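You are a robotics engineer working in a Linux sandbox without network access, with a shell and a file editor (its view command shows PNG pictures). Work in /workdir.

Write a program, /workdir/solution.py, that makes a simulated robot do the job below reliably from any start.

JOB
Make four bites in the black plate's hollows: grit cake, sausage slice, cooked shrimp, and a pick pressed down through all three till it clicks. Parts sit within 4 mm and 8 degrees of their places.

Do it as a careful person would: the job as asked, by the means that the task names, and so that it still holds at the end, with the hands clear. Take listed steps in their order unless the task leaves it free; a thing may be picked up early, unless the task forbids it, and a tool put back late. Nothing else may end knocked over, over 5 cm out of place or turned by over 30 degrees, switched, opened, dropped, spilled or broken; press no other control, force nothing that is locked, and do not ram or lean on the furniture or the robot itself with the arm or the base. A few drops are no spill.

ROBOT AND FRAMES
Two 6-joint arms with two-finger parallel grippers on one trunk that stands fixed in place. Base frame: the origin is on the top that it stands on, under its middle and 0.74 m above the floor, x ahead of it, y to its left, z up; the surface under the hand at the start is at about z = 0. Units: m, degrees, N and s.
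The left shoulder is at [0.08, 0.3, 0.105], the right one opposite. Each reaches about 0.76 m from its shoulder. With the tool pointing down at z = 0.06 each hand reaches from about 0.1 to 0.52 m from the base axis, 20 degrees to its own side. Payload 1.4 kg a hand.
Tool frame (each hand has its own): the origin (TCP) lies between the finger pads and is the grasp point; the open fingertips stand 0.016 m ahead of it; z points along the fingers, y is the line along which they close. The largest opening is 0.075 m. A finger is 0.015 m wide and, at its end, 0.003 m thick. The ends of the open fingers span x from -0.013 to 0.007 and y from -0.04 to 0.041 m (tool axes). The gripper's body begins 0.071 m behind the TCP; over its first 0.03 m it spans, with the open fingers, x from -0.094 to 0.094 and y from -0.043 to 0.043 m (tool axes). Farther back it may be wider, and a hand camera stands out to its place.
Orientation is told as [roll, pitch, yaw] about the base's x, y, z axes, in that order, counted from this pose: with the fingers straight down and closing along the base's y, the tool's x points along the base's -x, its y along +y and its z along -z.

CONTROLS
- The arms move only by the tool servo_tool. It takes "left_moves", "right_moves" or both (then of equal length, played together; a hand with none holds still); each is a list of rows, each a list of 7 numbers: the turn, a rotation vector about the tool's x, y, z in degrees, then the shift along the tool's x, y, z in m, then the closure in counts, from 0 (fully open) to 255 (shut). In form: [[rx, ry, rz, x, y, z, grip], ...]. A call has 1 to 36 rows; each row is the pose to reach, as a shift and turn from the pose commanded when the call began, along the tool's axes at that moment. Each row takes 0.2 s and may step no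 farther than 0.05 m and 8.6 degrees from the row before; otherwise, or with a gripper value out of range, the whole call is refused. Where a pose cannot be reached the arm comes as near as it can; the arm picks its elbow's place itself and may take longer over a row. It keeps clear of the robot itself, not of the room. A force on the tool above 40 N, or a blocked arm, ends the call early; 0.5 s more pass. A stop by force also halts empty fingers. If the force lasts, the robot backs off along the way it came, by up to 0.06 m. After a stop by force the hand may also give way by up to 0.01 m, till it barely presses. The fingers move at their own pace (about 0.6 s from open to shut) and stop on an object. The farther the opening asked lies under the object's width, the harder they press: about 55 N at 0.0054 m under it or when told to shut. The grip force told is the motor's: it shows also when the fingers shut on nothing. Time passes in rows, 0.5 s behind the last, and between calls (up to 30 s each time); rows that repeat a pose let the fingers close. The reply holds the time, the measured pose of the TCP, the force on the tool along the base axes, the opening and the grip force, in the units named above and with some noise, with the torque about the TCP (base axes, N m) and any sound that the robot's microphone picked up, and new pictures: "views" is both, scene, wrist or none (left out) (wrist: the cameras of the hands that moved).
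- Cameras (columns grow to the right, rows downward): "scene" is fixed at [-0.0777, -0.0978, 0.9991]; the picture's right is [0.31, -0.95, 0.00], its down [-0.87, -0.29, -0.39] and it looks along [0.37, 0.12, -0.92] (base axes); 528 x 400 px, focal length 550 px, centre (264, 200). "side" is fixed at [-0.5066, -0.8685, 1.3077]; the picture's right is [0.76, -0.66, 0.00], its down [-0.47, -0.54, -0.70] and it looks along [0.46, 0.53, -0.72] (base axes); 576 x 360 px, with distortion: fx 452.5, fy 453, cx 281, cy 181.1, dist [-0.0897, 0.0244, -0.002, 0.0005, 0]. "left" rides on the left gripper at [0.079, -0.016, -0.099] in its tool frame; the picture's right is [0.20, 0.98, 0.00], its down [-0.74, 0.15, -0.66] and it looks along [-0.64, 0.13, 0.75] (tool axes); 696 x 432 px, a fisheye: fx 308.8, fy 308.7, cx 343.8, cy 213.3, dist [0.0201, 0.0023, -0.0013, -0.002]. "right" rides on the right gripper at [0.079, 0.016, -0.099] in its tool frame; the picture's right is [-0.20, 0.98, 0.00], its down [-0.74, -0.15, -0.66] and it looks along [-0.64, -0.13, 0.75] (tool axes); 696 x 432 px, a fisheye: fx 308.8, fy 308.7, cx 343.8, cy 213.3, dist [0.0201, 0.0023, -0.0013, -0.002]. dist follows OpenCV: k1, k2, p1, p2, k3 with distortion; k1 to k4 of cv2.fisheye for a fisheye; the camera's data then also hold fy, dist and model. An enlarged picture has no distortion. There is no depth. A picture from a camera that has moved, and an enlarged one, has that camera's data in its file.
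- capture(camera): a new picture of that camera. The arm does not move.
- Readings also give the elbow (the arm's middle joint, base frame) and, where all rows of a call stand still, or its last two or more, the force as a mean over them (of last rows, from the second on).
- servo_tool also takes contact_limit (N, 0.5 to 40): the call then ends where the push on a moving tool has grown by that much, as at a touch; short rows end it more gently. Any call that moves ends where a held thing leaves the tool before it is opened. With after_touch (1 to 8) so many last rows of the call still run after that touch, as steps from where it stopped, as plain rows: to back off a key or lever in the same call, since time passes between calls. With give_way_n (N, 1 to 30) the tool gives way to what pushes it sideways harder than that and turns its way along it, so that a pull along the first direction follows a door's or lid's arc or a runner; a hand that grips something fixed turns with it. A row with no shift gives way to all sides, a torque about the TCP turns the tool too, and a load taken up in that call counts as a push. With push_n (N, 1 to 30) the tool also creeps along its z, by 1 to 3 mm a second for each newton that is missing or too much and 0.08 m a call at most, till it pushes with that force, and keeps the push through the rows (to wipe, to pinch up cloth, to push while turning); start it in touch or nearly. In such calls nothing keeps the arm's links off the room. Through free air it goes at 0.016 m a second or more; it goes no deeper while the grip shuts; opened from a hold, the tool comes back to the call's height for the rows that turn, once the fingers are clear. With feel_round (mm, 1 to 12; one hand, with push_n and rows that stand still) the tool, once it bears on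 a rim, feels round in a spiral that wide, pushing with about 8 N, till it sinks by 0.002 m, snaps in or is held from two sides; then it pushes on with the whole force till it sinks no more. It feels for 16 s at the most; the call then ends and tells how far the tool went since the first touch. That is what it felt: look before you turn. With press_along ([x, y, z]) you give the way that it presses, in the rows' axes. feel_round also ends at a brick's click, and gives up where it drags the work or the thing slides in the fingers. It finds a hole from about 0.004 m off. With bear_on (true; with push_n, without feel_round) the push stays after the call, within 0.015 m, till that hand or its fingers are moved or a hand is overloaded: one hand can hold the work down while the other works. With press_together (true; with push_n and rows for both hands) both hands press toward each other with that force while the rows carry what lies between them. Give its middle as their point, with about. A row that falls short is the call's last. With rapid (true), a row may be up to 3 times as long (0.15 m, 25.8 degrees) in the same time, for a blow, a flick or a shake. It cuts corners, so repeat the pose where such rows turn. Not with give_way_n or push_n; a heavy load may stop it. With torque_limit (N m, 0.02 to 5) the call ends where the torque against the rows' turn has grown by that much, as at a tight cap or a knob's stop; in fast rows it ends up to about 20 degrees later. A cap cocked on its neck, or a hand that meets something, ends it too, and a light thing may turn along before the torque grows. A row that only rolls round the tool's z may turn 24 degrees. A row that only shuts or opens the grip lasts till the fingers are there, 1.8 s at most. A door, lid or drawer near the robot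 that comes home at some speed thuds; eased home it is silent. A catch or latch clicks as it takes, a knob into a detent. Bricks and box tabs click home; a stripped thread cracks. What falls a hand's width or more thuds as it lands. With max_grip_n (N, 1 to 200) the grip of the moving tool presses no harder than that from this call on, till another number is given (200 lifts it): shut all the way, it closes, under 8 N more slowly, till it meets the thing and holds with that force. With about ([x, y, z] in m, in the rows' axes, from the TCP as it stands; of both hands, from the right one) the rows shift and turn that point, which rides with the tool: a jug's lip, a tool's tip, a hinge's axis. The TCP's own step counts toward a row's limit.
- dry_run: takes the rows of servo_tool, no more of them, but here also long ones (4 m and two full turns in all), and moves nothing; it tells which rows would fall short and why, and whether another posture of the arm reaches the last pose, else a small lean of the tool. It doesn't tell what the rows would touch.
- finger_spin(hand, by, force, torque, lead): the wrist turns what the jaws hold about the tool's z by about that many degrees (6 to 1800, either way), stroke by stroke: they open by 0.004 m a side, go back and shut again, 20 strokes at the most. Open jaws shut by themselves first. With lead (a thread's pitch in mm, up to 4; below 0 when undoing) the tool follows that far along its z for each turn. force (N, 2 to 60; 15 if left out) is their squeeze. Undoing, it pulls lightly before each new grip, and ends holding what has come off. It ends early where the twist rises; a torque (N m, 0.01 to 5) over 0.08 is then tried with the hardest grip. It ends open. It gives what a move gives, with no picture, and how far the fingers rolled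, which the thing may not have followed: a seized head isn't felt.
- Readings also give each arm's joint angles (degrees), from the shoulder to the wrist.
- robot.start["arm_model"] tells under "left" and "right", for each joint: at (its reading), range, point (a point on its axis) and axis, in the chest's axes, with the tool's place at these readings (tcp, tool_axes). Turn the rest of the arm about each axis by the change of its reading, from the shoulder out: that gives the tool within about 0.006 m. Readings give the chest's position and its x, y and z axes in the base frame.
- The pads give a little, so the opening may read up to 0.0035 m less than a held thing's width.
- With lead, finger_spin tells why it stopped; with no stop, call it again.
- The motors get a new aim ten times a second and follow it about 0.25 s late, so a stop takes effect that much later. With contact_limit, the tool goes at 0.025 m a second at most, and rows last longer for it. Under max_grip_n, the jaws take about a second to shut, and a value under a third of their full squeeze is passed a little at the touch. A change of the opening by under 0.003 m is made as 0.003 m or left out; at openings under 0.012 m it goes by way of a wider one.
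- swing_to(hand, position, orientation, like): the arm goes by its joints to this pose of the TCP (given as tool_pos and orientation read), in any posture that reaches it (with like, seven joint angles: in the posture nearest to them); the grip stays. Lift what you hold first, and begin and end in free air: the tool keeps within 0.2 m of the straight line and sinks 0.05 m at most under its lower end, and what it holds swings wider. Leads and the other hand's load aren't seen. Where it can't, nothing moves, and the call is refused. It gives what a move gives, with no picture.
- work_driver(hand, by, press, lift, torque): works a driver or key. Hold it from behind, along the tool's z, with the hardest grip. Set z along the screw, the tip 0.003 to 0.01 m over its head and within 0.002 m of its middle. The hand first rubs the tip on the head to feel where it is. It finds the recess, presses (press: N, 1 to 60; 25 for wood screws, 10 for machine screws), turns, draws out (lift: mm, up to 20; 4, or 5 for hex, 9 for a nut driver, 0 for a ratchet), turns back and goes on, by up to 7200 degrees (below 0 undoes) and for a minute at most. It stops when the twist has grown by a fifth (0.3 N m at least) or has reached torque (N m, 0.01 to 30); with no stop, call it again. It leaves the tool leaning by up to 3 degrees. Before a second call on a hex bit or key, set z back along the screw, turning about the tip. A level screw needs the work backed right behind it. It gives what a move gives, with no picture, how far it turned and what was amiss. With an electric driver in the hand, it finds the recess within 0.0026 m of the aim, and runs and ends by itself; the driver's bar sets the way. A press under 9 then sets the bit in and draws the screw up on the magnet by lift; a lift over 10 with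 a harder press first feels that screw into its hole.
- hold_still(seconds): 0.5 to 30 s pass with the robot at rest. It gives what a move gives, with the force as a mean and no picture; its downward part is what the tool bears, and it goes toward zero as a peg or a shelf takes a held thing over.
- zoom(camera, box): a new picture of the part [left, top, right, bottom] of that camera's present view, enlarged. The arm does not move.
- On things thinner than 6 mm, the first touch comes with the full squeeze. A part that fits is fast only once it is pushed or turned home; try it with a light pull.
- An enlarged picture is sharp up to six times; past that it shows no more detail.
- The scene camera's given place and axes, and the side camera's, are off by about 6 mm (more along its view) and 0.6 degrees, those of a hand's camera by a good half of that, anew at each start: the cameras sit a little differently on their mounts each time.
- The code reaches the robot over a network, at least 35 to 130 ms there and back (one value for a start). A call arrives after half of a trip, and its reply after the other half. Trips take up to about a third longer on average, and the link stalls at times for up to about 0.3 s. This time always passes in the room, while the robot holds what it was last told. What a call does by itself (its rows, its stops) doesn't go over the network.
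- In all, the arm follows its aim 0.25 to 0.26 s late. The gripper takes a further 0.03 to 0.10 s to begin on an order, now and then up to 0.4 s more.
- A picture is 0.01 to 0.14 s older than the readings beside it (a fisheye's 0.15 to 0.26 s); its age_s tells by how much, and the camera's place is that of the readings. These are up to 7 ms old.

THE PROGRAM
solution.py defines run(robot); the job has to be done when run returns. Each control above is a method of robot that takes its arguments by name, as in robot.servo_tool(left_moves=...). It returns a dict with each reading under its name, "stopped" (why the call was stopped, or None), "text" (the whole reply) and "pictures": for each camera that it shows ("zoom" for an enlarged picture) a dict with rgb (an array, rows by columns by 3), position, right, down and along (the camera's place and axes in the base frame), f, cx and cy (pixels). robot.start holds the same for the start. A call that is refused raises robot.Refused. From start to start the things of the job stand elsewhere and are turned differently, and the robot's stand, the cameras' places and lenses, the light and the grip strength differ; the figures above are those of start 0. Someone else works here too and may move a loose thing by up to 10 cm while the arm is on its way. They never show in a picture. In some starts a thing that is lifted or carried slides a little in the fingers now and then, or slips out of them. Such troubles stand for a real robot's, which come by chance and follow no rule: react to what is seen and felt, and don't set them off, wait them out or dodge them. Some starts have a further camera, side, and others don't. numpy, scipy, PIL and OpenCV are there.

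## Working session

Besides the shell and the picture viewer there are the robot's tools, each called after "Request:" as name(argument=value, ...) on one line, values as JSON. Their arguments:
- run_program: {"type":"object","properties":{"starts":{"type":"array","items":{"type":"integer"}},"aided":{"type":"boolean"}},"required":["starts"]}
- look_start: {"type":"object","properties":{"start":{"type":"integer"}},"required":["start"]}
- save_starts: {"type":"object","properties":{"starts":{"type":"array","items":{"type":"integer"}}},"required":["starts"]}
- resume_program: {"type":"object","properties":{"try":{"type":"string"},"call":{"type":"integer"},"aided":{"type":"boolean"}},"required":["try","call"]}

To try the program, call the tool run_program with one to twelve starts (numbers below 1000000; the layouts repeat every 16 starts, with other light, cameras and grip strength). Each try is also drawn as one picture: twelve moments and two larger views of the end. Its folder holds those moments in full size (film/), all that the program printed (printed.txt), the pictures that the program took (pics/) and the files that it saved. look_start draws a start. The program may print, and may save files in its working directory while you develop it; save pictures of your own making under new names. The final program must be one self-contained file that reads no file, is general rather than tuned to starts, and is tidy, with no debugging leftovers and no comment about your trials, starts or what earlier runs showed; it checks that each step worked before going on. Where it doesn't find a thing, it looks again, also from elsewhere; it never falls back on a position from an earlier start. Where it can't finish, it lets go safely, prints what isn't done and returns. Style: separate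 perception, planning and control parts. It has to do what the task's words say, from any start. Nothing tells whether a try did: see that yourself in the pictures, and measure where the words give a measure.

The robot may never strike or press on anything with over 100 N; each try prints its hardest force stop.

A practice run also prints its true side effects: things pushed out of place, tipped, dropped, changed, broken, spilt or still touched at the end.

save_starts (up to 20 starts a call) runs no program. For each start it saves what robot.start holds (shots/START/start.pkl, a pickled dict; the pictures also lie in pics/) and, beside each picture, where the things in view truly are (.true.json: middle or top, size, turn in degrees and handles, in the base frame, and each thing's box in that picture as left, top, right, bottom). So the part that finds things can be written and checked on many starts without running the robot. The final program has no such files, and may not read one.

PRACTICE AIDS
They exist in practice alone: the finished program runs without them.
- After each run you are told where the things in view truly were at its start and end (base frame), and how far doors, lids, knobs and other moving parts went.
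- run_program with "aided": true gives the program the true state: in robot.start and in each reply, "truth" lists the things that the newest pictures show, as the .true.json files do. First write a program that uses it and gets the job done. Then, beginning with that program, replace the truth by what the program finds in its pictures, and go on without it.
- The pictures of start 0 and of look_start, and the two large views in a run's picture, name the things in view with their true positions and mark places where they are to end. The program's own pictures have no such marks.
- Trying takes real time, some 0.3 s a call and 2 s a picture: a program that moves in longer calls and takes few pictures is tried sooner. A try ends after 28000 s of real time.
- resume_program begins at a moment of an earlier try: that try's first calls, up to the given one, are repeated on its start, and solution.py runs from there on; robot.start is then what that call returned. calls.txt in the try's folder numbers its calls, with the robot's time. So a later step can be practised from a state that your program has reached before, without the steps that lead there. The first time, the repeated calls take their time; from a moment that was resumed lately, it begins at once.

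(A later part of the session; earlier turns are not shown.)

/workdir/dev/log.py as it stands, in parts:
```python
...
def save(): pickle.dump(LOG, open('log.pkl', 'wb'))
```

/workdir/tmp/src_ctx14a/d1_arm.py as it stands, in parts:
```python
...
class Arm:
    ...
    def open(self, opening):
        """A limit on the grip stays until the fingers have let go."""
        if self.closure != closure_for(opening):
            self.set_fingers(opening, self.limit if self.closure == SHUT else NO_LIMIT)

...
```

View /workdir/tmp/a.png

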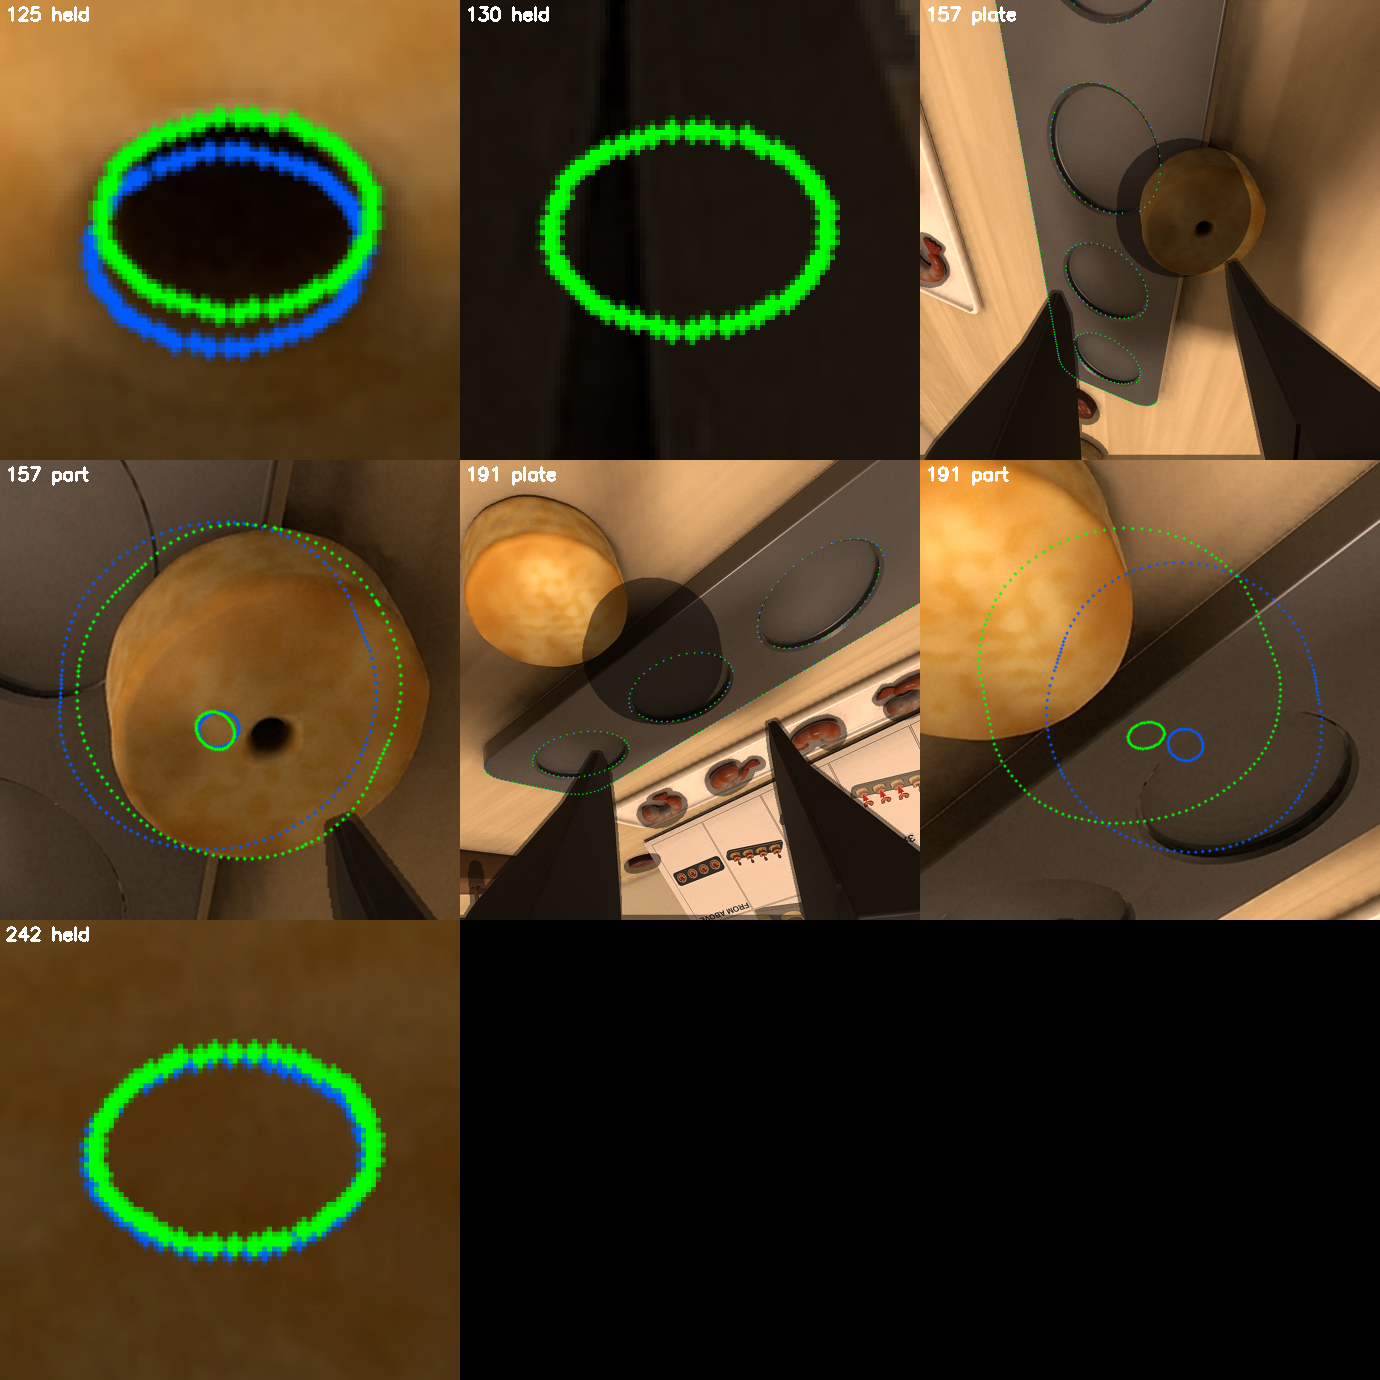

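```bash
cd /workdir && cat src/b5_measure.py src/b3_fit.py src/b0_shapes.py
```

```text
SURE, VERY_SURE = 0.5, 0.75  # the share of its edges that must be met for a thing that is expected, and for a new one


def trial_turns(kind, most=24):
    return np.arange(-most, most + 1, 8) * DEG if kind is SHRIMP else (0.0,)


def measure_part(view, part, reach, height_doubt=0.001, most_turn=24):
    """A part that stands within reach of where it is expected. Its score is the share of its edges that were met."""
    shape = SHRIMP_ON_SLICE if part.kind is SHRIMP and origin(part.pose)[2] > 0.03 else SHAPES[part.kind]
    pose = search(view, shape, part.pose, reach, trial_turns(part.kind, most_turn))[0]
    fit = refine(view, shape, pose, spread(0.01, height_doubt, 0.1, 20 if part.kind is SHRIMP else 0.01))
    return Part(part.kind, level(origin(fit.pose), heading(fit.pose)), fit.support)


def measure_held(view, part, tool, opening):
    """A part in the fingers, which may have slid and turned between the pads."""
    shape, across, upward = HELD_SHAPES[part.kind], tool[:3, 1], part.pose[:3, 2]
    if part.kind is SHRIMP:
        shape = shape.squashed(across @ part.pose[:3, :3], np.clip(opening / SHRIMP_WIDTH, 0.8, 1))
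    axes = np.column_stack([np.cross(across, upward), across, upward])
    lever = apply(tool, PAD_POINT) - origin(part.pose)
    turns = np.array({SHRIMP: (0.5, 1, 6), PICK: (1.5, 4, 0.01)}.get(part.kind, (0.01,) * 3)) * DEG
    freedom = np.block([[axes, np.cross(lever, axes.T).T], [0 * axes, axes]]) * [0.0007, 0.0007, 0.002, *turns]
    if part.kind is PICK:
        starts, reaches = shifted(part.pose, np.outer([0, -0.004, -0.008], upward)), (24, 16, 10, 6, 4, 3, 3)
    else:
        starts, reaches = [part.pose, search(view, shape, part.pose, 0.01, trial_turns(part.kind))[0]], (10, 6, 4, 3, 3)
    fit = best_fit(refine(view, shape, start, freedom @ freedom.T, reaches, part.pose) for start in starts)
    return Part(part.kind, fit.pose, fit.support)


def measure_plate(view, plate):
    """The plate in a hand's view, near where it is expected."""
    pose = search(view, PLATE_SHAPE, plate, 0.012)[0]
    return refine(view, PLATE_SHAPE, pose, spread(0.004, 0.0015, 0.1, 1))


def solids(parts):
    return [piece for part in parts for piece in HELD_SHAPES[part.kind].solid(part.pose)]


def is_among(part, others):
    return any(apart(part.pose, other.pose) < 0.02 for other in others)


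# A measured pose, how uncertain it is, and the share of the thing's edges that were met.
Fit = namedtuple("Fit", "pose covariance support")


def find_edges(view, pixels, normals, colours, reach):
    """How far out along each normal the thing's colour ends, and how plainly."""
    smooth = np.clip(reach / 8, 1.0, 2.0)
    offsets = np.arange(-reach - 2.5 * smooth, reach + 2.5 * smooth, 0.5)
    spots = pixels[:, None] + offsets[:, None] * normals[:, None]
    profiles = np.sum(sample(view.colours, spots) * colours[:, None], -1)
    steps = -gaussian_filter1d(profiles, 2 * smooth, order=1, truncate=2.5) * 6 * smooth
    best = np.argmax(np.nan_to_num(steps) * np.clip(1 - (offsets / (reach + 1)) ** 2 / 2, 0, 1) * (abs(offsets) <= reach), axis=1)
    each = np.arange(len(best))
    sharp = np.linalg.norm(gaussian_filter1d(sample(view.rgb, spots), 1.6, axis=1, order=1, truncate=2.5), axis=-1)
    peak = np.argmax(np.nan_to_num(sharp) * (abs(offsets - offsets[best, None]) <= 1.5), axis=1).clip(1, len(offsets) - 2)
    before, top, after = (sharp[each, peak + index] for index in (-1, 0, 1))
    between = np.clip(0.25 * (after - before) / np.maximum(2 * top - before - after, 1e-6), -0.25, 0.25)
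    return offsets[peak] + between, np.nan_to_num(steps[each, best] + 0 * between)


def search(view, shape, pose, reach, turns=(0.0,)):
    """The pose, shifted within its level plane and turned, at which the shape's edges match best; and the match."""
    step = max(reach / 16, 0.001)
    marks = np.arange(-reach, reach + step / 2, step)
    shifts = np.array([(x, y, 0) for x in marks for y in marks if np.hypot(x, y) <= reach + step / 2])
    gap = max(0.7 * step * view.scale(origin(pose)), 2.0)
    best = -np.inf, pose
    for angle in turns:
        turned = nudged(pose, np.r_[0, 0, 0, angle * UP])
        points, normals, colours = (values[::2] for values in shape.edges(view, turned))
        pixels = view.project(apply(turned, points) + shifts[:, None])
        steps = np.sum((sample(view.colours, pixels - gap * normals) - sample(view.colours, pixels + gap * normals)) * colours, -1)
        matches = np.nansum(np.tanh(1.5 * steps), axis=1) / (np.isfinite(steps).sum(1) + 0.25 * len(points))
        if matches.max() > best[0]:
            best = matches.max(), shifted(turned, shifts[matches.argmax()])
    return best[1], best[0]


def refine(view, shape, pose, doubt, reaches=(10, 6, 4, 3, 3), expected=None):
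    """Fits the shape's edges to the picture's; doubt is the covariance of the expected pose."""
    expected, known = pose if expected is None else expected, np.linalg.inv(doubt)
    for reach in reaches:
        points, normals, colours = shape.edges(view, pose)
        pixels = view.project(apply(pose, points))
        offsets, strengths = find_edges(view, pixels, normals, colours, reach)
        met = strengths > 0.25
        moved = view.project(apply(nudged(pose, 1e-5 * np.eye(6)), points))
        motion = np.sum((moved - pixels) * normals, -1).T[met] / 1e-5
        noise, step = max(reach / 4, 1.0), np.zeros(6)
        for scale in (4, 2, 1, 1, 1):
            trust = 1 / (1 + ((offsets[met] - motion @ step) / (scale * noise)) ** 2) / (2 * noise) ** 2
            information = motion.T @ (motion * trust[:, None]) + known
            step = np.linalg.solve(information, motion.T @ (trust * offsets[met]) + known @ difference(expected, pose))
        pose = nudged(pose, step)
    in_view = np.isfinite(sample(view.colours, pixels[:, None] + [[-5], [5]] * normals[:, None])).all((1, 2))
    support = np.sum(in_view[met] & (abs(offsets[met] - motion @ step) < 2.5)) / (in_view.sum() + min(0.1 * len(points), 12))
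    return Fit(pose, np.linalg.inv(information), support)


def best_fit(fits):
    return max(fits, key=lambda fit: fit.support)


def spread(sideways, upright, tilt_by, turn_by):
    """A pose's covariance, from lengths and degrees."""
    return np.diag([sideways, sideways, upright, tilt_by * DEG, tilt_by * DEG, turn_by * DEG]) ** 2


class Shape:
    """A thing as convex pieces, each given by points, and the rims of its dark holes.

    colour weighs redness, yellowness and lightness so that the thing, or each piece, stands out by about 1.
    Only the part of the outline within the span of heights is looked for.
    """

    def __init__(self, pieces, colour, step, rims=(), span=(-1, 1)):
        self.pieces, self.step, self.rims, self.span = pieces, step, rims, span
        self.colours = np.broadcast_to(colour, (len(pieces), 3))

    def edges(self, view, pose):
        """Points on its edges in its own frame, the outward normals in the picture and the colour inside."""
        eye = origin(inverse(pose) @ view.pose)
        ahead = np.vstack(self.pieces).mean(0) - eye
        aside = np.cross(ahead, np.eye(3)[abs(ahead).argmin()])
        axes = np.array([aside, np.cross(ahead, aside), ahead])

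        def flat(points):
            local = (points - eye) @ unit(axes).T
            return local[:, :2] / local[:, 2:]

        hulls = [piece[cv2.convexHull(np.float32(flat(piece) * 1e3), returnPoints=False)[:, 0]] for piece in self.pieces]
        walks = [self.walk(hull) for hull in hulls]
        points, tangents = np.concatenate(walks, axis=1)
        colours = np.repeat(self.colours, [len(walk[0]) for walk in walks], axis=0)
        free, spots = (points[:, 2] > self.span[0]) & (points[:, 2] < self.span[1]), flat(points)
        for hull in map(flat, hulls):
            sides, offsets = np.roll(hull, -1, 0) - hull, spots[:, None] - hull
            depth = (sides[:, 0] * offsets[..., 1] - sides[:, 1] * offsets[..., 0]) / np.linalg.norm(sides, axis=1)
            free &= depth.min(1) < 1e-5
        points, tangents, colours = points[free], tangents[free], colours[free]
        for rim, least, most in self.rims:
            outward = unit(rim - rim.mean(0))
            facing = np.sum(outward * unit(eye - rim), axis=1)
            shown = (facing > least) & (facing < most)
            points, tangents = np.vstack([points, rim[shown]]), np.vstack([tangents, np.cross(outward[shown], UP)])
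        along = view.project(apply(pose, points + 1e-4 * tangents)) - view.project(apply(pose, points))
        normals = unit(along[:, ::-1] * [1, -1])
        return points, normals, np.vstack([colours, np.tile(DARK, (len(points) - len(colours), 1))])

    def walk(self, corners):
        """Evenly spaced points round a closed line, and its direction at each."""
        sides = np.roll(corners, -1, 0) - corners
        lengths = np.linalg.norm(sides, axis=1)
        marks = np.arange(self.step / 2, lengths.sum(), self.step)
        side = np.searchsorted(np.cumsum(lengths), marks)
        tangents = sides[side] / lengths[side, None]
        return corners[side] + (marks - np.cumsum(lengths)[side] + lengths[side])[:, None] * tangents, tangents

    def squashed(self, direction, share):
        """The same, only that share as wide in one direction."""
        shape = copy.copy(self)
        shape.pieces = [piece - (1 - share) * np.outer((piece - SHRIMP_MIDDLE) @ direction, direction) for piece in self.pieces]
        return shape

    def solid(self, pose):
        return [apply(pose, piece) for piece in self.pieces]


def lathe(profile, squash=1.0):
    """Points on a round body, from pairs of radius and height."""
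    return np.vstack([ring(*pair) for pair in profile]) * [1, squash, 1]


def ball(x, y, z, radius):
    return lathe([(radius * np.cos(angle), radius * np.sin(angle)) for angle in np.linspace(-70, 70, 8) * DEG])[::3] + [x, y, z]


def plate_body():
    half = PLATE_SIZE[:2] / 2 - PLATE_CORNER
    body = lathe([(PLATE_CORNER, 0), (PLATE_CORNER, 0.011), (PLATE_CORNER - 0.001, PLATE_SIZE[2])])
    return np.vstack([body + [x * half[0], y * half[1], 0] for x in (-1, 1) for y in (-1, 1)])


def fingers(opening):
    """Both fingers in the tool's frame."""
    finger = FINGER + [0, opening / 2, 0]
    return Shape([piece * [1, side, 1] for piece in (finger[:7], finger[4:]) for side in (-1, 1)], DARK, 0.001)


DARK = np.array([0, 0, -4.0])
FINGER = 1e-3 * np.array([
    [5.4, 0, 15.8], [5.6, 2.8, 16.6], [-5.1, 0, 15.9], [-17.8, 0, 1.8], [5.9, 7.7, -11.4], [5.5, 0.8, -10.9],
    [-29.5, 0.9, -10.4], [6.2, 22.3, -46.9], [3, 26.7, -53.2], [-52.8, 1.8, -46.8], [5.6, 3.7, -55.9], [-25.5, 29, -66]])
# A shrimp is a row of balls (x, y, z, radius) round its curl, which opens towards x, and a flat tail fan.
SHRIMP_BALLS = 1e-3 * np.array([
    [10.3, 10.0, 7.4, 7.3], [4.9, 13.0, 7.2, 8.2], [-1.0, 13.5, 7.0, 8.6], [-6.2, 11.8, 6.8, 8.9], [-10.4, 8.7, 6.6, 8.3],
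    [-12.9, 4.3, 6.4, 7.7], [-13.8, -0.6, 6.1, 7.1], [-12.8, -5.6, 5.5, 6.4], [-9.9, -9.8, 5.0, 5.7], [-5.5, -12.8, 4.5, 5.0],
    [-0.2, -13.9, 3.9, 4.2], [5.4, -12.7, 3.4, 3.4]])
SHRIMP_FAN = 1e-3 * np.array([[7.4, -17.9, 2.2], [9.2, -9.4, 2.1], [20.6, -9.3, 2.1], [21, -15.6, 2.7], [18.8, -19.9, 2.8], [13.6, -25, 2]])

CARD_SHAPE = Shape([np.array([[up * np.sin(CARD_LEAN), side * CARD_WIDTH / 2, up * np.cos(CARD_LEAN)]
                              for up in (0, CARD_LENGTH) for side in (-1, 1)])], (-2, -4, 1), 0.005)
PLATE_OUTLINE = Shape([plate_body()], (-3, -3, 0), 0.004)
PLATE_SHAPE = Shape([plate_body()], (-3, -3, 0), 0.003, [
    rim for hollow in HOLLOWS
    for rim in ((ring(0.0295, 0.012) + hollow, -0.15, 1), (ring(0.0279, 0.0107) + hollow, -1, -0.3))], (0.01, 1))
SHAPES = {
    CAKE: Shape([lathe([(0.025, 0), (0.0262, 0.003), (0.0262, 0.017), (0.025, 0.020)])], (-1, 4, 0), 0.0015, [(ring(HOLE_RADIUS, CAKE.height), -1, 1)]),
    SAUSAGE: Shape([lathe([(0.021, 0.0088), (0.0205, 0.010)])], (3, 0, 0), 0.0015, [(ring(HOLE_RADIUS, SAUSAGE.height), -1, 1)]),
    SHRIMP: Shape([np.vstack([ball(*first), ball(*second)]) for first, second in zip(SHRIMP_BALLS, SHRIMP_BALLS[1:])]
                  + [SHRIMP_FAN], (3, 2, 0), 0.0015),
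    PICK: Shape([lathe([(0.004, 0.060), (0.007, 0.064), (0.007, 0.074), (0.004, 0.078)])], (2, 0, 0), 0.001),
}
SHRIMP_ON_SLICE = Shape(SHAPES[SHRIMP].pieces, (2, 0, 2), 0.0015)
PICK_SHAFT = lathe([(0.0004, 0), (0.002, 0.009), (0.002, 0.061)])
# The grip squashes the outline of a cake or slice, so only its hole counts while it is held.
HELD_SHAPES = {**SHAPES, PICK: Shape([*SHAPES[PICK].pieces, PICK_SHAFT], [(2, 0, 0), (-1, 2.5, 0)], 0.001, span=(-1, 0.067)),
               **{kind: Shape(SHAPES[kind].pieces, DARK, 0.01, SHAPES[kind].rims, (0, 0)) for kind in (CAKE, SAUSAGE)}}
```

```bash
cd /workdir && cat src/a_geometry.py src/b1_view.py; cat dev/lib.py
```

```text
"""Builds four shrimp and grit bites on the black plate.

The file has four parts: geometry (poses, sizes), perception (pictures to poses), planning (grasps
and routes) and control (the arms and the steps of the job). Lengths are in metres and angles in
radians. A pose is a 4 x 4 matrix; a part's pose lies in the middle of its underside.
"""
import contextlib
import copy
import functools
import itertools
import re
from collections import Counter, namedtuple
from dataclasses import dataclass

import cv2
import numpy as np
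from scipy.ndimage import gaussian_filter1d
from scipy.optimize import least_squares, linear_sum_assignment, linprog
from scipy.sparse.csgraph import dijkstra
from scipy.spatial.transform import Rotation

# ======================================================================================== geometry

DEG = np.pi / 180
UP = np.array([0.0, 0.0, 1.0])


def unit(vectors):
    return vectors / (np.linalg.norm(vectors, axis=-1, keepdims=True) + 1e-12)


def turn(vector):
    """Rotation matrices for rotation vectors."""
    vector = np.array(vector, float)
    return Rotation.from_rotvec(vector.reshape(-1, 3)).as_matrix().reshape(vector.shape + (3,))


def turn_vector(matrix):
    """Rotation vectors for rotation matrices or poses."""
    matrix = np.array(matrix[..., :3, :3])
    return Rotation.from_matrix(matrix.reshape(-1, 3, 3)).as_rotvec().reshape(matrix.shape[:-1])


def unwound(vectors):
    """A series of rotation vectors that goes on past a half turn without a jump."""
    series = [np.zeros(3)]
    for vector in vectors:
        series.append(min(vector, vector - 2 * np.pi * unit(vector), key=lambda other: np.linalg.norm(other - series[-1])))
    return np.array(series[1:])


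def frame(position=(0, 0, 0), axes=np.eye(3)):
    position, axes = np.asarray(position, float), np.asarray(axes, float)
    pose = np.zeros(np.broadcast_shapes(position.shape[:-1], axes.shape[:-2]) + (4, 4))
    pose[..., :3, :3], pose[..., :3, 3], pose[..., 3, 3] = axes, position, 1
    return pose


def level(position, yaw=0.0):
    """An upright pose."""
    return frame(position, turn(np.multiply.outer(yaw, UP)))


def inverse(pose):
    return np.linalg.inv(pose)


def origin(pose):
    return pose[..., :3, 3]


def heading(pose):
    return np.arctan2(pose[..., 1, 0] - pose[..., 0, 1], pose[..., 0, 0] + pose[..., 1, 1])


def tilt(pose):
    return np.arccos(np.clip(pose[..., 2, 2], -1, 1))


def apply(pose, points):
    return np.asarray(points, float) @ np.swapaxes(pose[..., :3, :3], -1, -2) + (
        origin(pose)[..., None, :] if pose.ndim > 2 else origin(pose))


def shifted(pose, shift):
    return frame(origin(pose) + shift, pose[..., :3, :3])


def nudged(pose, step):
    """The pose shifted by step[:3] and turned about its origin by step[3:], both in base axes."""
    return frame(origin(pose) + step[..., :3], turn(step[..., 3:]) @ pose[..., :3, :3])


def difference(pose, other):
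    """The step that nudges other to pose."""
    spin = turn_vector(pose[..., :3, :3] @ np.swapaxes(other[..., :3, :3], -1, -2))
    return np.concatenate([origin(pose) - origin(other), spin], -1)


def apart(pose, other):
    """Distance as seen from above."""
    return np.linalg.norm((origin(pose) - origin(other))[..., :2], axis=-1)


def wrap(angle):
    return (angle + np.pi) % (2 * np.pi) - np.pi


def ring(radius, height, count=48):
    angles = np.arange(count) * 2 * np.pi / count
    return np.column_stack([radius * np.cos(angles), radius * np.sin(angles), np.full(count, height)])


# ====================================================================================== perception

def camera_pose(picture):
    axes = np.column_stack([picture["right"], picture["down"], picture["along"]])
    return frame(picture["position"], turn(turn_vector(axes)))


def blur(image, sigma):
    return cv2.GaussianBlur(image, (0, 0), sigma)


def ramp(values, low, high):
    return np.clip((values - low) / (high - low), 0, 1)


def sample(image, pixels, outside=np.nan):
    """The image's values at pixel positions of any shape."""
    columns, rows = np.nan_to_num(pixels, nan=-9).astype(np.float32).reshape(-1, pixels.shape[-2], 2).transpose(2, 0, 1)
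    values = cv2.remap(image, columns, rows, cv2.INTER_LINEAR, borderValue=(outside,) * 4)
    return values.reshape(pixels.shape[:-1] + image.shape[2:])


class View:
    """A picture and the pose of its camera."""

    def __init__(self, picture, pose=None, on_hand=False):
        self.rgb = picture["rgb"].astype(np.float32)
        self.pose = camera_pose(picture) if pose is None else pose
        self.focal = np.array([picture["f"], picture.get("fy", picture["f"])])
        self.centre = np.array([picture["cx"], picture["cy"]]) - 0.5
        self.fisheye = picture["dist"] if picture.get("model") == "fisheye" else None
        self.hidden = np.zeros(self.rgb.shape[:2], np.uint8)
        if self.fisheye is not None:
            self.hidden[:] = 1
            cv2.circle(self.hidden, np.int32(self.centre).tolist(), int(0.475 * self.rgb.shape[1]), 0, -1)
        if on_hand:
            self.hidden[int(self.centre[1] + 0.34 * self.focal[1]):] = 1
        self.colours = np.where(self.hidden[..., None], np.nan, hues(blur(self.rgb, 0.8)))

    def without(self, pieces, margin=3):
        """The same view with what these pieces cover left out."""
        view = copy.copy(self)
        view.hidden = self.hidden | self.covering(pieces, margin)
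        view.colours = np.where(view.hidden[..., None], np.nan, self.colours)
        return view

    def project(self, points):
        local = apply(inverse(self.pose), points)
        if self.fisheye is None:
            return local[..., :2] / np.maximum(local[..., 2:], 1e-3) * self.focal + self.centre
        aside = np.linalg.norm(local[..., :2], axis=-1, keepdims=True) + 1e-12
        angle = np.minimum(np.arctan2(aside, local[..., 2:]), 1.5)
        return local[..., :2] / aside * angle * np.polyval([*self.fisheye[::-1], 1], angle ** 2) * self.focal + self.centre

    def shows(self, point):
        return sample(self.hidden, self.project(point[None]), 1)[0] == 0

    def scale(self, point):
        """Pixels to a metre at this point."""
        return self.focal[0] / np.linalg.norm(point - origin(self.pose))

    def covering(self, pieces, margin=0):
        """A mask of convex pieces, each given by points."""
        mask = np.zeros_like(self.hidden)
        for piece in pieces:
            hull = cv2.convexHull(np.int32(self.project(piece).clip(-2000, 3000) * 8))
            cv2.fillConvexPoly(mask, hull, 1, shift=3)
        return cv2.dilate(mask, cv2.getStructuringElement(cv2.MORPH_ELLIPSE, (2 * margin + 1,) * 2))


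def hues(rgb):
    """Redness, yellowness and lightness, on a scale that shadows only shift in lightness."""
    red, green, blue = np.log(np.maximum(rgb, 0) + 4).transpose(2, 0, 1)
    return np.dstack([red - green, green - blue, np.log(rgb.mean(2).clip(0) + 4)])


class TopView:
    """A level plane of a view as seen from straight above, in colours that count from the table's."""

    STEP = 0.0015
    CORNER, SIZE = np.array([-0.2, -0.75]), (640, 1000)

    def __init__(self, view, height, table=None):
        self.view, self.height = view, height
        rows, columns = np.mgrid[:self.SIZE[1], :self.SIZE[0]]
        self.points = self.place(np.dstack([columns, rows]))
        pixels = view.project(self.points)
        steep = (origin(view.pose) - self.points)[..., 2] > 0.3 * np.linalg.norm(origin(view.pose) - self.points, axis=-1)
        self.seen = steep & (sample(view.hidden, pixels, 1) == 0)
        colours = hues(sample(blur(view.rgb, 0.5), pixels, 0))
        middle = self.seen & (abs(self.points[..., 0] - 0.25) < 0.25)
        self.table = np.median(colours[middle], axis=0) if table is None else table
        self.red, self.yellow, self.light = ((colours - self.table) * self.seen[..., None]).transpose(2, 0, 1)

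    def place(self, cells):
        return np.concatenate([self.CORNER + self.STEP * cells, np.full(cells.shape[:-1] + (1,), self.height)], -1)

    @classmethod
    def cells(cls, points):
        return (points[..., :2] - cls.CORNER) / cls.STEP

    def bare(self):
        """Where the table itself shows."""
        odd = (abs(self.red) > 0.12) | (abs(self.yellow) > 0.14) | (self.light < -1.1)
        return self.seen & (cv2.morphologyEx(np.uint8(odd), cv2.MORPH_OPEN, np.ones((5, 5))) == 0)

    def response(self, image, reach, inside, outside, yaw=0.0, shrink=1):
        """Everywhere, the image's mean over a pattern's inside less that over its outside; both test x and y."""
        step = self.STEP * shrink
        y, x = np.mgrid[-int(reach / step):int(reach / step) + 1, -int(reach / step):int(reach / step) + 1] * step
        x, y = x * np.cos(yaw) + y * np.sin(yaw), y * np.cos(yaw) - x * np.sin(yaw)
        kernel = inside(x, y) / inside(x, y).sum() - outside(x, y) / outside(x, y).sum()
        small = cv2.resize(image.astype(np.float32), None, fx=1 / shrink, fy=1 / shrink, interpolation=cv2.INTER_AREA)
        return cv2.resize(cv2.filter2D(small, -1, kernel, borderType=cv2.BORDER_CONSTANT), self.SIZE)

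    def disc_response(self, image, inside, outside):
        """The same for two rings, each given by its inner and outer radius."""
        def band(low, high):
            return lambda x, y: (np.hypot(x, y) >= low) & (np.hypot(x, y) <= high)
        return self.response(image, max(*inside, *outside), band(*inside), band(*outside))

    def peaks(self, scores, least, spacing, yaws=(0.0,)):
        """Poses and scores of the local maxima, best first; scores holds one layer for each yaw."""
        best = np.max(scores, axis=0) * self.seen
        found = []
        while best.max() > least and len(found) < 12:
            row, column = np.unravel_index(best.argmax(), best.shape)
            yaw = yaws[np.argmax([layer[row, column] for layer in scores])]
            found.append((level(self.points[row, column], yaw), float(best[row, column])))
            cv2.circle(best, (int(column), int(row)), int(spacing / self.STEP), 0, -1)
        return found
import sys,os; sys.path.insert(0,'/workdir/dev')
import u,pickle,json,glob,time
from u import wr,tile,shot,truth
for f in ['a_geometry','a2_things','b1_view','b0_shapes']+sorted(os.path.basename(f)[:-3] for p in('b[2-9]*','c*','d*') for f in glob.glob(f'/workdir/src/{p}.py')):
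    exec(compile(open(f'/workdir/src/{f}.py').read(),f,'exec'))
def kind_of(t): return {'grit cake':CAKE,'sausage slice':SAUSAGE,'cooked shrimp':SHRIMP,'bamboo pick':PICK}.get(t['name'])
def plate_of(T):
    pl=[t for t in T if 'plate' in t['name']][0];return level([*pl['centre'][:2],0],(pl['yaw']%180-180)*DEG)
```

```bash
cd /workdir && ls runs/060_start36/ runs/060_start36/pics | grep -v zoom | grep png | tr '\n' ' '; python - <<'E'
from PIL import Image,ImageDraw
import glob
fs=sorted(glob.glob('runs/060_start36/pics/*scene.png'),key=lambda f:int(f.split('/')[-1].split('_')[0]))
print(len(fs))
W=Image.new('RGB',(6*220,3*260))
for i,f in enumerate(fs[:18]):
    m=Image.open(f).convert('RGB').crop((0,140,220,400));ImageDraw.Draw(m).text((5,5),f.split('/')[-1]);W.paste(m,((i%6)*220,(i//6)*260))
W.save('tmp/a.png')
E
grep -n "capture" runs/060_start36/calls.txt | head -30
```

```text
clutter1132.png clutter152.png clutter1558.png clutter1688.png clutter187.png clutter215.png clutter25.png clutter454.png film.png 000_left.png 000_right.png 000_scene.png 000_side.png 007_scene.png 058_scene.png 088_scene.png 093_right.png 094_scene.png 108_right.png 109_scene.png 1185_scene.png 122_right.png 123_scene.png 152_scene.png 1615_scene.png 1628_right.png 1629_scene.png 1637_right.png 1638_scene.png 1646_right.png 1647_scene.png 1658_right.png 1659_scene.png 1667_right.png 1668_scene.png 1679_left.png 1680_scene.png 1694_left.png 1695_scene.png 1709_left.png 1710_scene.png 1719_left.png 1720_scene.png 1728_left.png 1729_scene.png 1745_scene.png 1758_right.png 1759_scene.png 1767_right.png 1768_scene.png 1777_right.png 1778_scene.png 1789_right.png 1790_scene.png 1798_right.png 1799_scene.png 1810_left.png 1811_scene.png 1825_left.png 1826_scene.png 1840_left.png 1841_scene.png 1850_left.png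 1851_scene.png 1859_left.png 1860_scene.png 192_scene.png 219_scene.png 244_right.png 245_scene.png 248_right.png 249_scene.png 253_right.png 254_scene.png 470_scene.png 498_right.png 499_scene.png 502_right.png 503_scene.png 507_right.png 508_scene.png 40
5:5 13.5 s capture
50:50 56.5 s capture
75:75 96.6 s capture
79:79 104.6 s capture
80:80 104.7 s capture
93:93 112.4 s capture
94:94 112.5 s capture
106:106 120.0 s capture
107:107 120.1 s capture
133:133 149.8 s capture
169:169 192.2 s capture
195:195 211.6 s capture
219:219 222.9 s capture
220:220 223.0 s capture
223:223 229.3 s capture
224:224 229.3 s capture
228:228 235.7 s capture
229:229 235.8 s capture
430:430 560.8 s capture
458:458 572.9 s capture
459:459 573.0 s capture
462:462 579.5 s capture
463:463 579.6 s capture
467:467 586.2 s capture
468:468 586.3 s capture
1126:1126 1673.8 s capture
1549:1549 2453.4 s capture
1562:1562 2465.5 s capture
1563:1563 2465.6 s capture
1571:1571 2473.9 s capture
```

View /workdir/tmp/a.png

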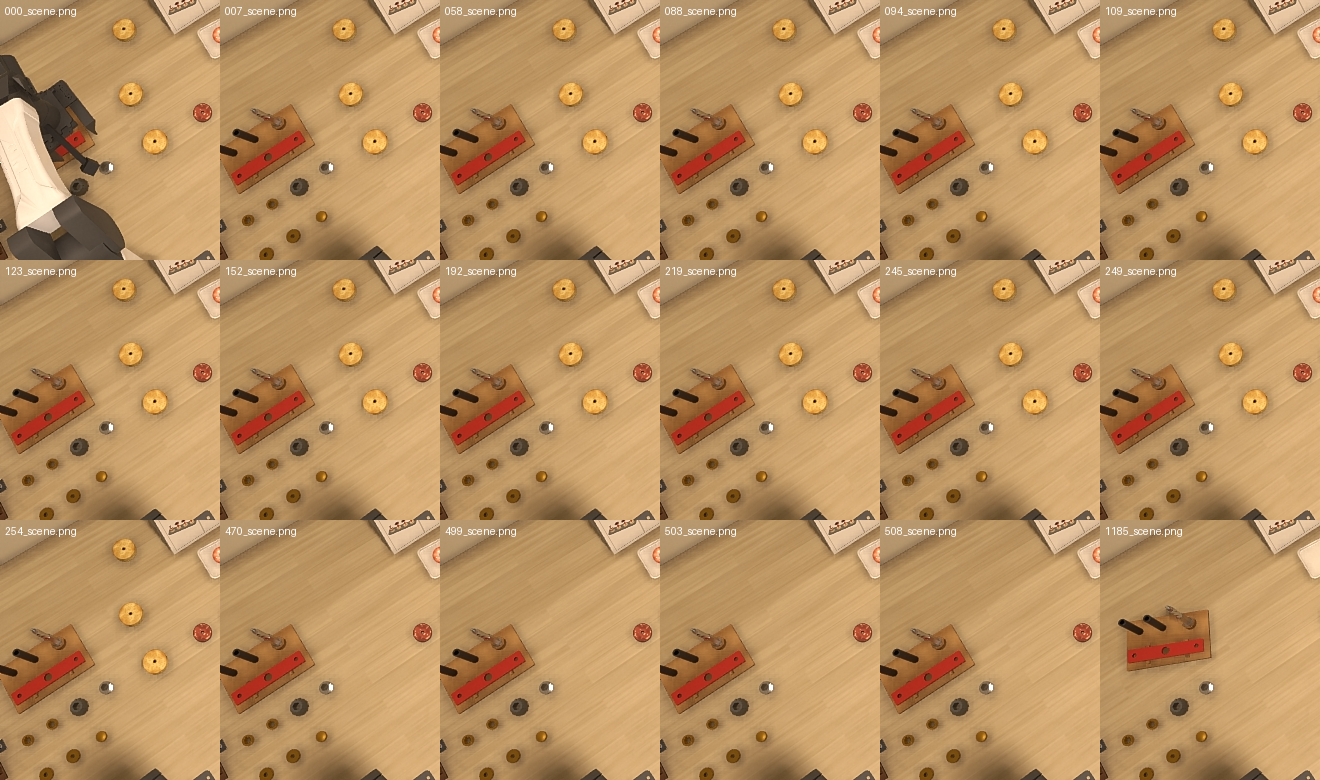

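```bash
cd /workdir && cat tmp/plan8.py | head -50; awk '$1>=536 && $1<=600' runs/060_start36/trace.txt | grep -v "aim-read" | cut -c1-170; sed -n 536,582p runs/060_start36/calls.txt | tr '\n' ';'; cp runs/060_start36/clutter454.png tmp/a.png
```

```text
import sys; sys.path.insert(0,"/workdir/tmp")
from plan2 import *
import lib
def setup(s,xy,kind):
    arms,W=world(s)
    P=[p for p in W.loose if p.kind is PICK]
    if len(P)==3:
        d=origin(P[2].pose)-origin(P[1].pose);W.loose.append(Part(PICK,shifted(P[2].pose,d)));W.stands.append(post(level((origin(P[2].pose)+d)*[1,1,0]),*STANDS[PICK]))
    p=min([p for p in W.loose if p.kind is kind],key=lambda p:np.linalg.norm(origin(p.pose)[:2]-xy));p.pose=level([*xy,0]);return arms,W,p
if __name__=='__main__':
  arms,W,p=setup(4,[0.615,-0.477],SAUSAGE);K=arms[0].kinematics;sp=W.space(K,p)
  S=np.arange(-10,75,5)
  for play in (0.018,0.012):
    print('play',play,'       ',' '.join('%7d'%s for s in S))
    for cant in(0,-4,-7):
      for lean in(30,34,38,42,46):
        lib.LEANS,lib.CANTS,lib.SPINS=np.array([lean*DEG]),np.array([cant*DEG]),S*DEG;grips.cache_clear();tl=p.pose@grips(SAUSAGE)[0]
        Q,Q2=K.solve(tl),K.solve(hover(tl,SAUSAGE));r,r2=sp.rate(Q,0.039+play)[0],sp.rate(Q2,0.039+play)[0]
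        print('cant %2d lean %2d'%(cant,lean),' '.join('%3.0f/%-3s'%(a*10,'%.0f'%(b*10) if q[2]>13.3*DEG else 'x') if a>-1 else '   -   ' for a,b,q in zip(r,r2,Q2)))
539 703   measure grit [0.222 -0.202 -0.002] d [-1.4 0.7 -0.7 -0.0] sup 0.70 cand 0.00 vs true [-1.2 -2.6 -1.7] tilt 180
539 703 MOVE grit cake left [0.222 -0.203 -0.001] -> 3 cost 2.4 lean -40
548 724   measure grit [0.224 -0.208 -0.001] d [1.3 -5.9 -0.5 0.0] sup 0.68 cand 0.00 vs true [5.3 -1.0 -1.5] tilt 180
548 724 LEFT LOOSE grit cake 3 [-69.0 -88.0 -1.0] 
550 726   settle [0.9 1.4 -1.9 0.3 -0.1 0.1] calls 1
551 728   settle [-0.2 0.1 -0.2 0.2 -0.1 0.1] calls 1
553 732   shut 0.0446 4.3 N asked 0.0000 
555 734   held grit d(tool) [-1.2 0.1 -1.4 -0.0 0.0 0.0] sup 0.45 tilt 1.3 grip 4.6 vs true [3.2 -0.9 1.5] tilt 179
558 737   held grit d(tool) [0.0 0.1 0.0 -0.0 -0.0 0.0] sup 0.40 tilt 0.5 grip 4.3 vs true [3.6 1.5 1.1] tilt 180
558 737 NOWAY the grit cake sits askew in the fingers
561 740   held grit d(tool) [-1.5 -0.0 -1.7 0.0 0.0 -0.0] sup 0.44 tilt 0.7 grip 4.6 vs true [3.1 -0.7 3.5] tilt 179
565 748   settle [-0.5 -0.0 -0.2 -0.1 0.0 -0.0] calls 4
566 750   settle [-0.7 0.2 -3.0 0.3 -0.1 0.1] calls 1
571 760   settle [-0.2 -0.4 0.2 -0.1 -0.0 -0.1] calls 5
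575 765   measure grit [0.224 -0.208 -0.001] d [0.5 -0.4 -0.1 -0.0] sup 0.69 cand 0.00 vs true [4.4 -1.5 -1.1] tilt 180
575 765 MOVE grit cake right [0.224 -0.207 -0.001] -> 3 cost 2.8 lean -22
584 786   measure grit [0.223 -0.202 -0.002] d [-1.4 5.7 -0.6 -0.0] sup 0.70 cand 0.00 vs true [-1.6 -2.8 -1.6] tilt 180
584 786 LEFT LOOSE grit cake 3 [-74.0 -88.5 -1.0] 
586 789   settle [0.5 -0.2 0.0 0.0 -0.1 0.2] calls 1
590 797   settle [0.3 -0.3 0.1 -0.1 0.2 -0.2] calls 4
592 800   shut 0.0451 4.0 N asked 0.0000 
594 802   held grit d(tool) [-0.2 0.1 -0.3 0.0 -0.0 -0.0] sup 0.32 tilt 0.2 grip 3.9 vs true [-0.1 -2.2 -0.3] tilt 180
594 802 NOWAY the grit cake sits askew in the fingers
597 806   held grit d(tool) [-0.4 0.5 -0.7 0.0 -0.0 -0.0] sup 0.34 tilt 0.3 grip 3.9 vs true [-2.0 -0.2 -0.1] tilt 180
536 700.3 s servo_tool;537 702.3 s servo_tool;538 703.3 s servo_tool;539 703.4 s zoom;540 703.8 s dry_run;541 708.2 s servo_tool;542 712.6 s servo_tool;543 713.8 s servo_tool;544 715.1 s swing_to;545 715.1 s dry_run;546 719.6 s servo_tool;547 723.8 s servo_tool;548 723.9 s zoom;549 724.0 s dry_run;550 726.4 s servo_tool;551 728.4 s servo_tool;552 730.6 s servo_tool;553 731.7 s hold_still;554 733.7 s servo_tool;555 733.8 s zoom;556 734.2 s dry_run;557 736.8 s servo_tool;558 736.9 s zoom;559 737.3 s dry_run;560 740.1 s servo_tool;561 740.1 s zoom;562 742.4 s servo_tool;563 744.4 s servo_tool;564 746.5 s servo_tool;565 748.5 s servo_tool;566 750.5 s servo_tool;567 752.5 s servo_tool;568 754.5 s servo_tool;569 756.5 s servo_tool;570 758.5 s servo_tool;571 760.5 s servo_tool;572 761.9 s servo_tool;573 763.9 s servo_tool;574 765.3 s servo_tool;575 765.4 s zoom;576 766.1 s dry_run;577 770.8 s servo_tool;578 775.1 s servo_tool;579 776.4 s servo_tool;580 777.2 s swing_to;581 777.3 s dry_run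;582 781.7 s servo_tool;
```

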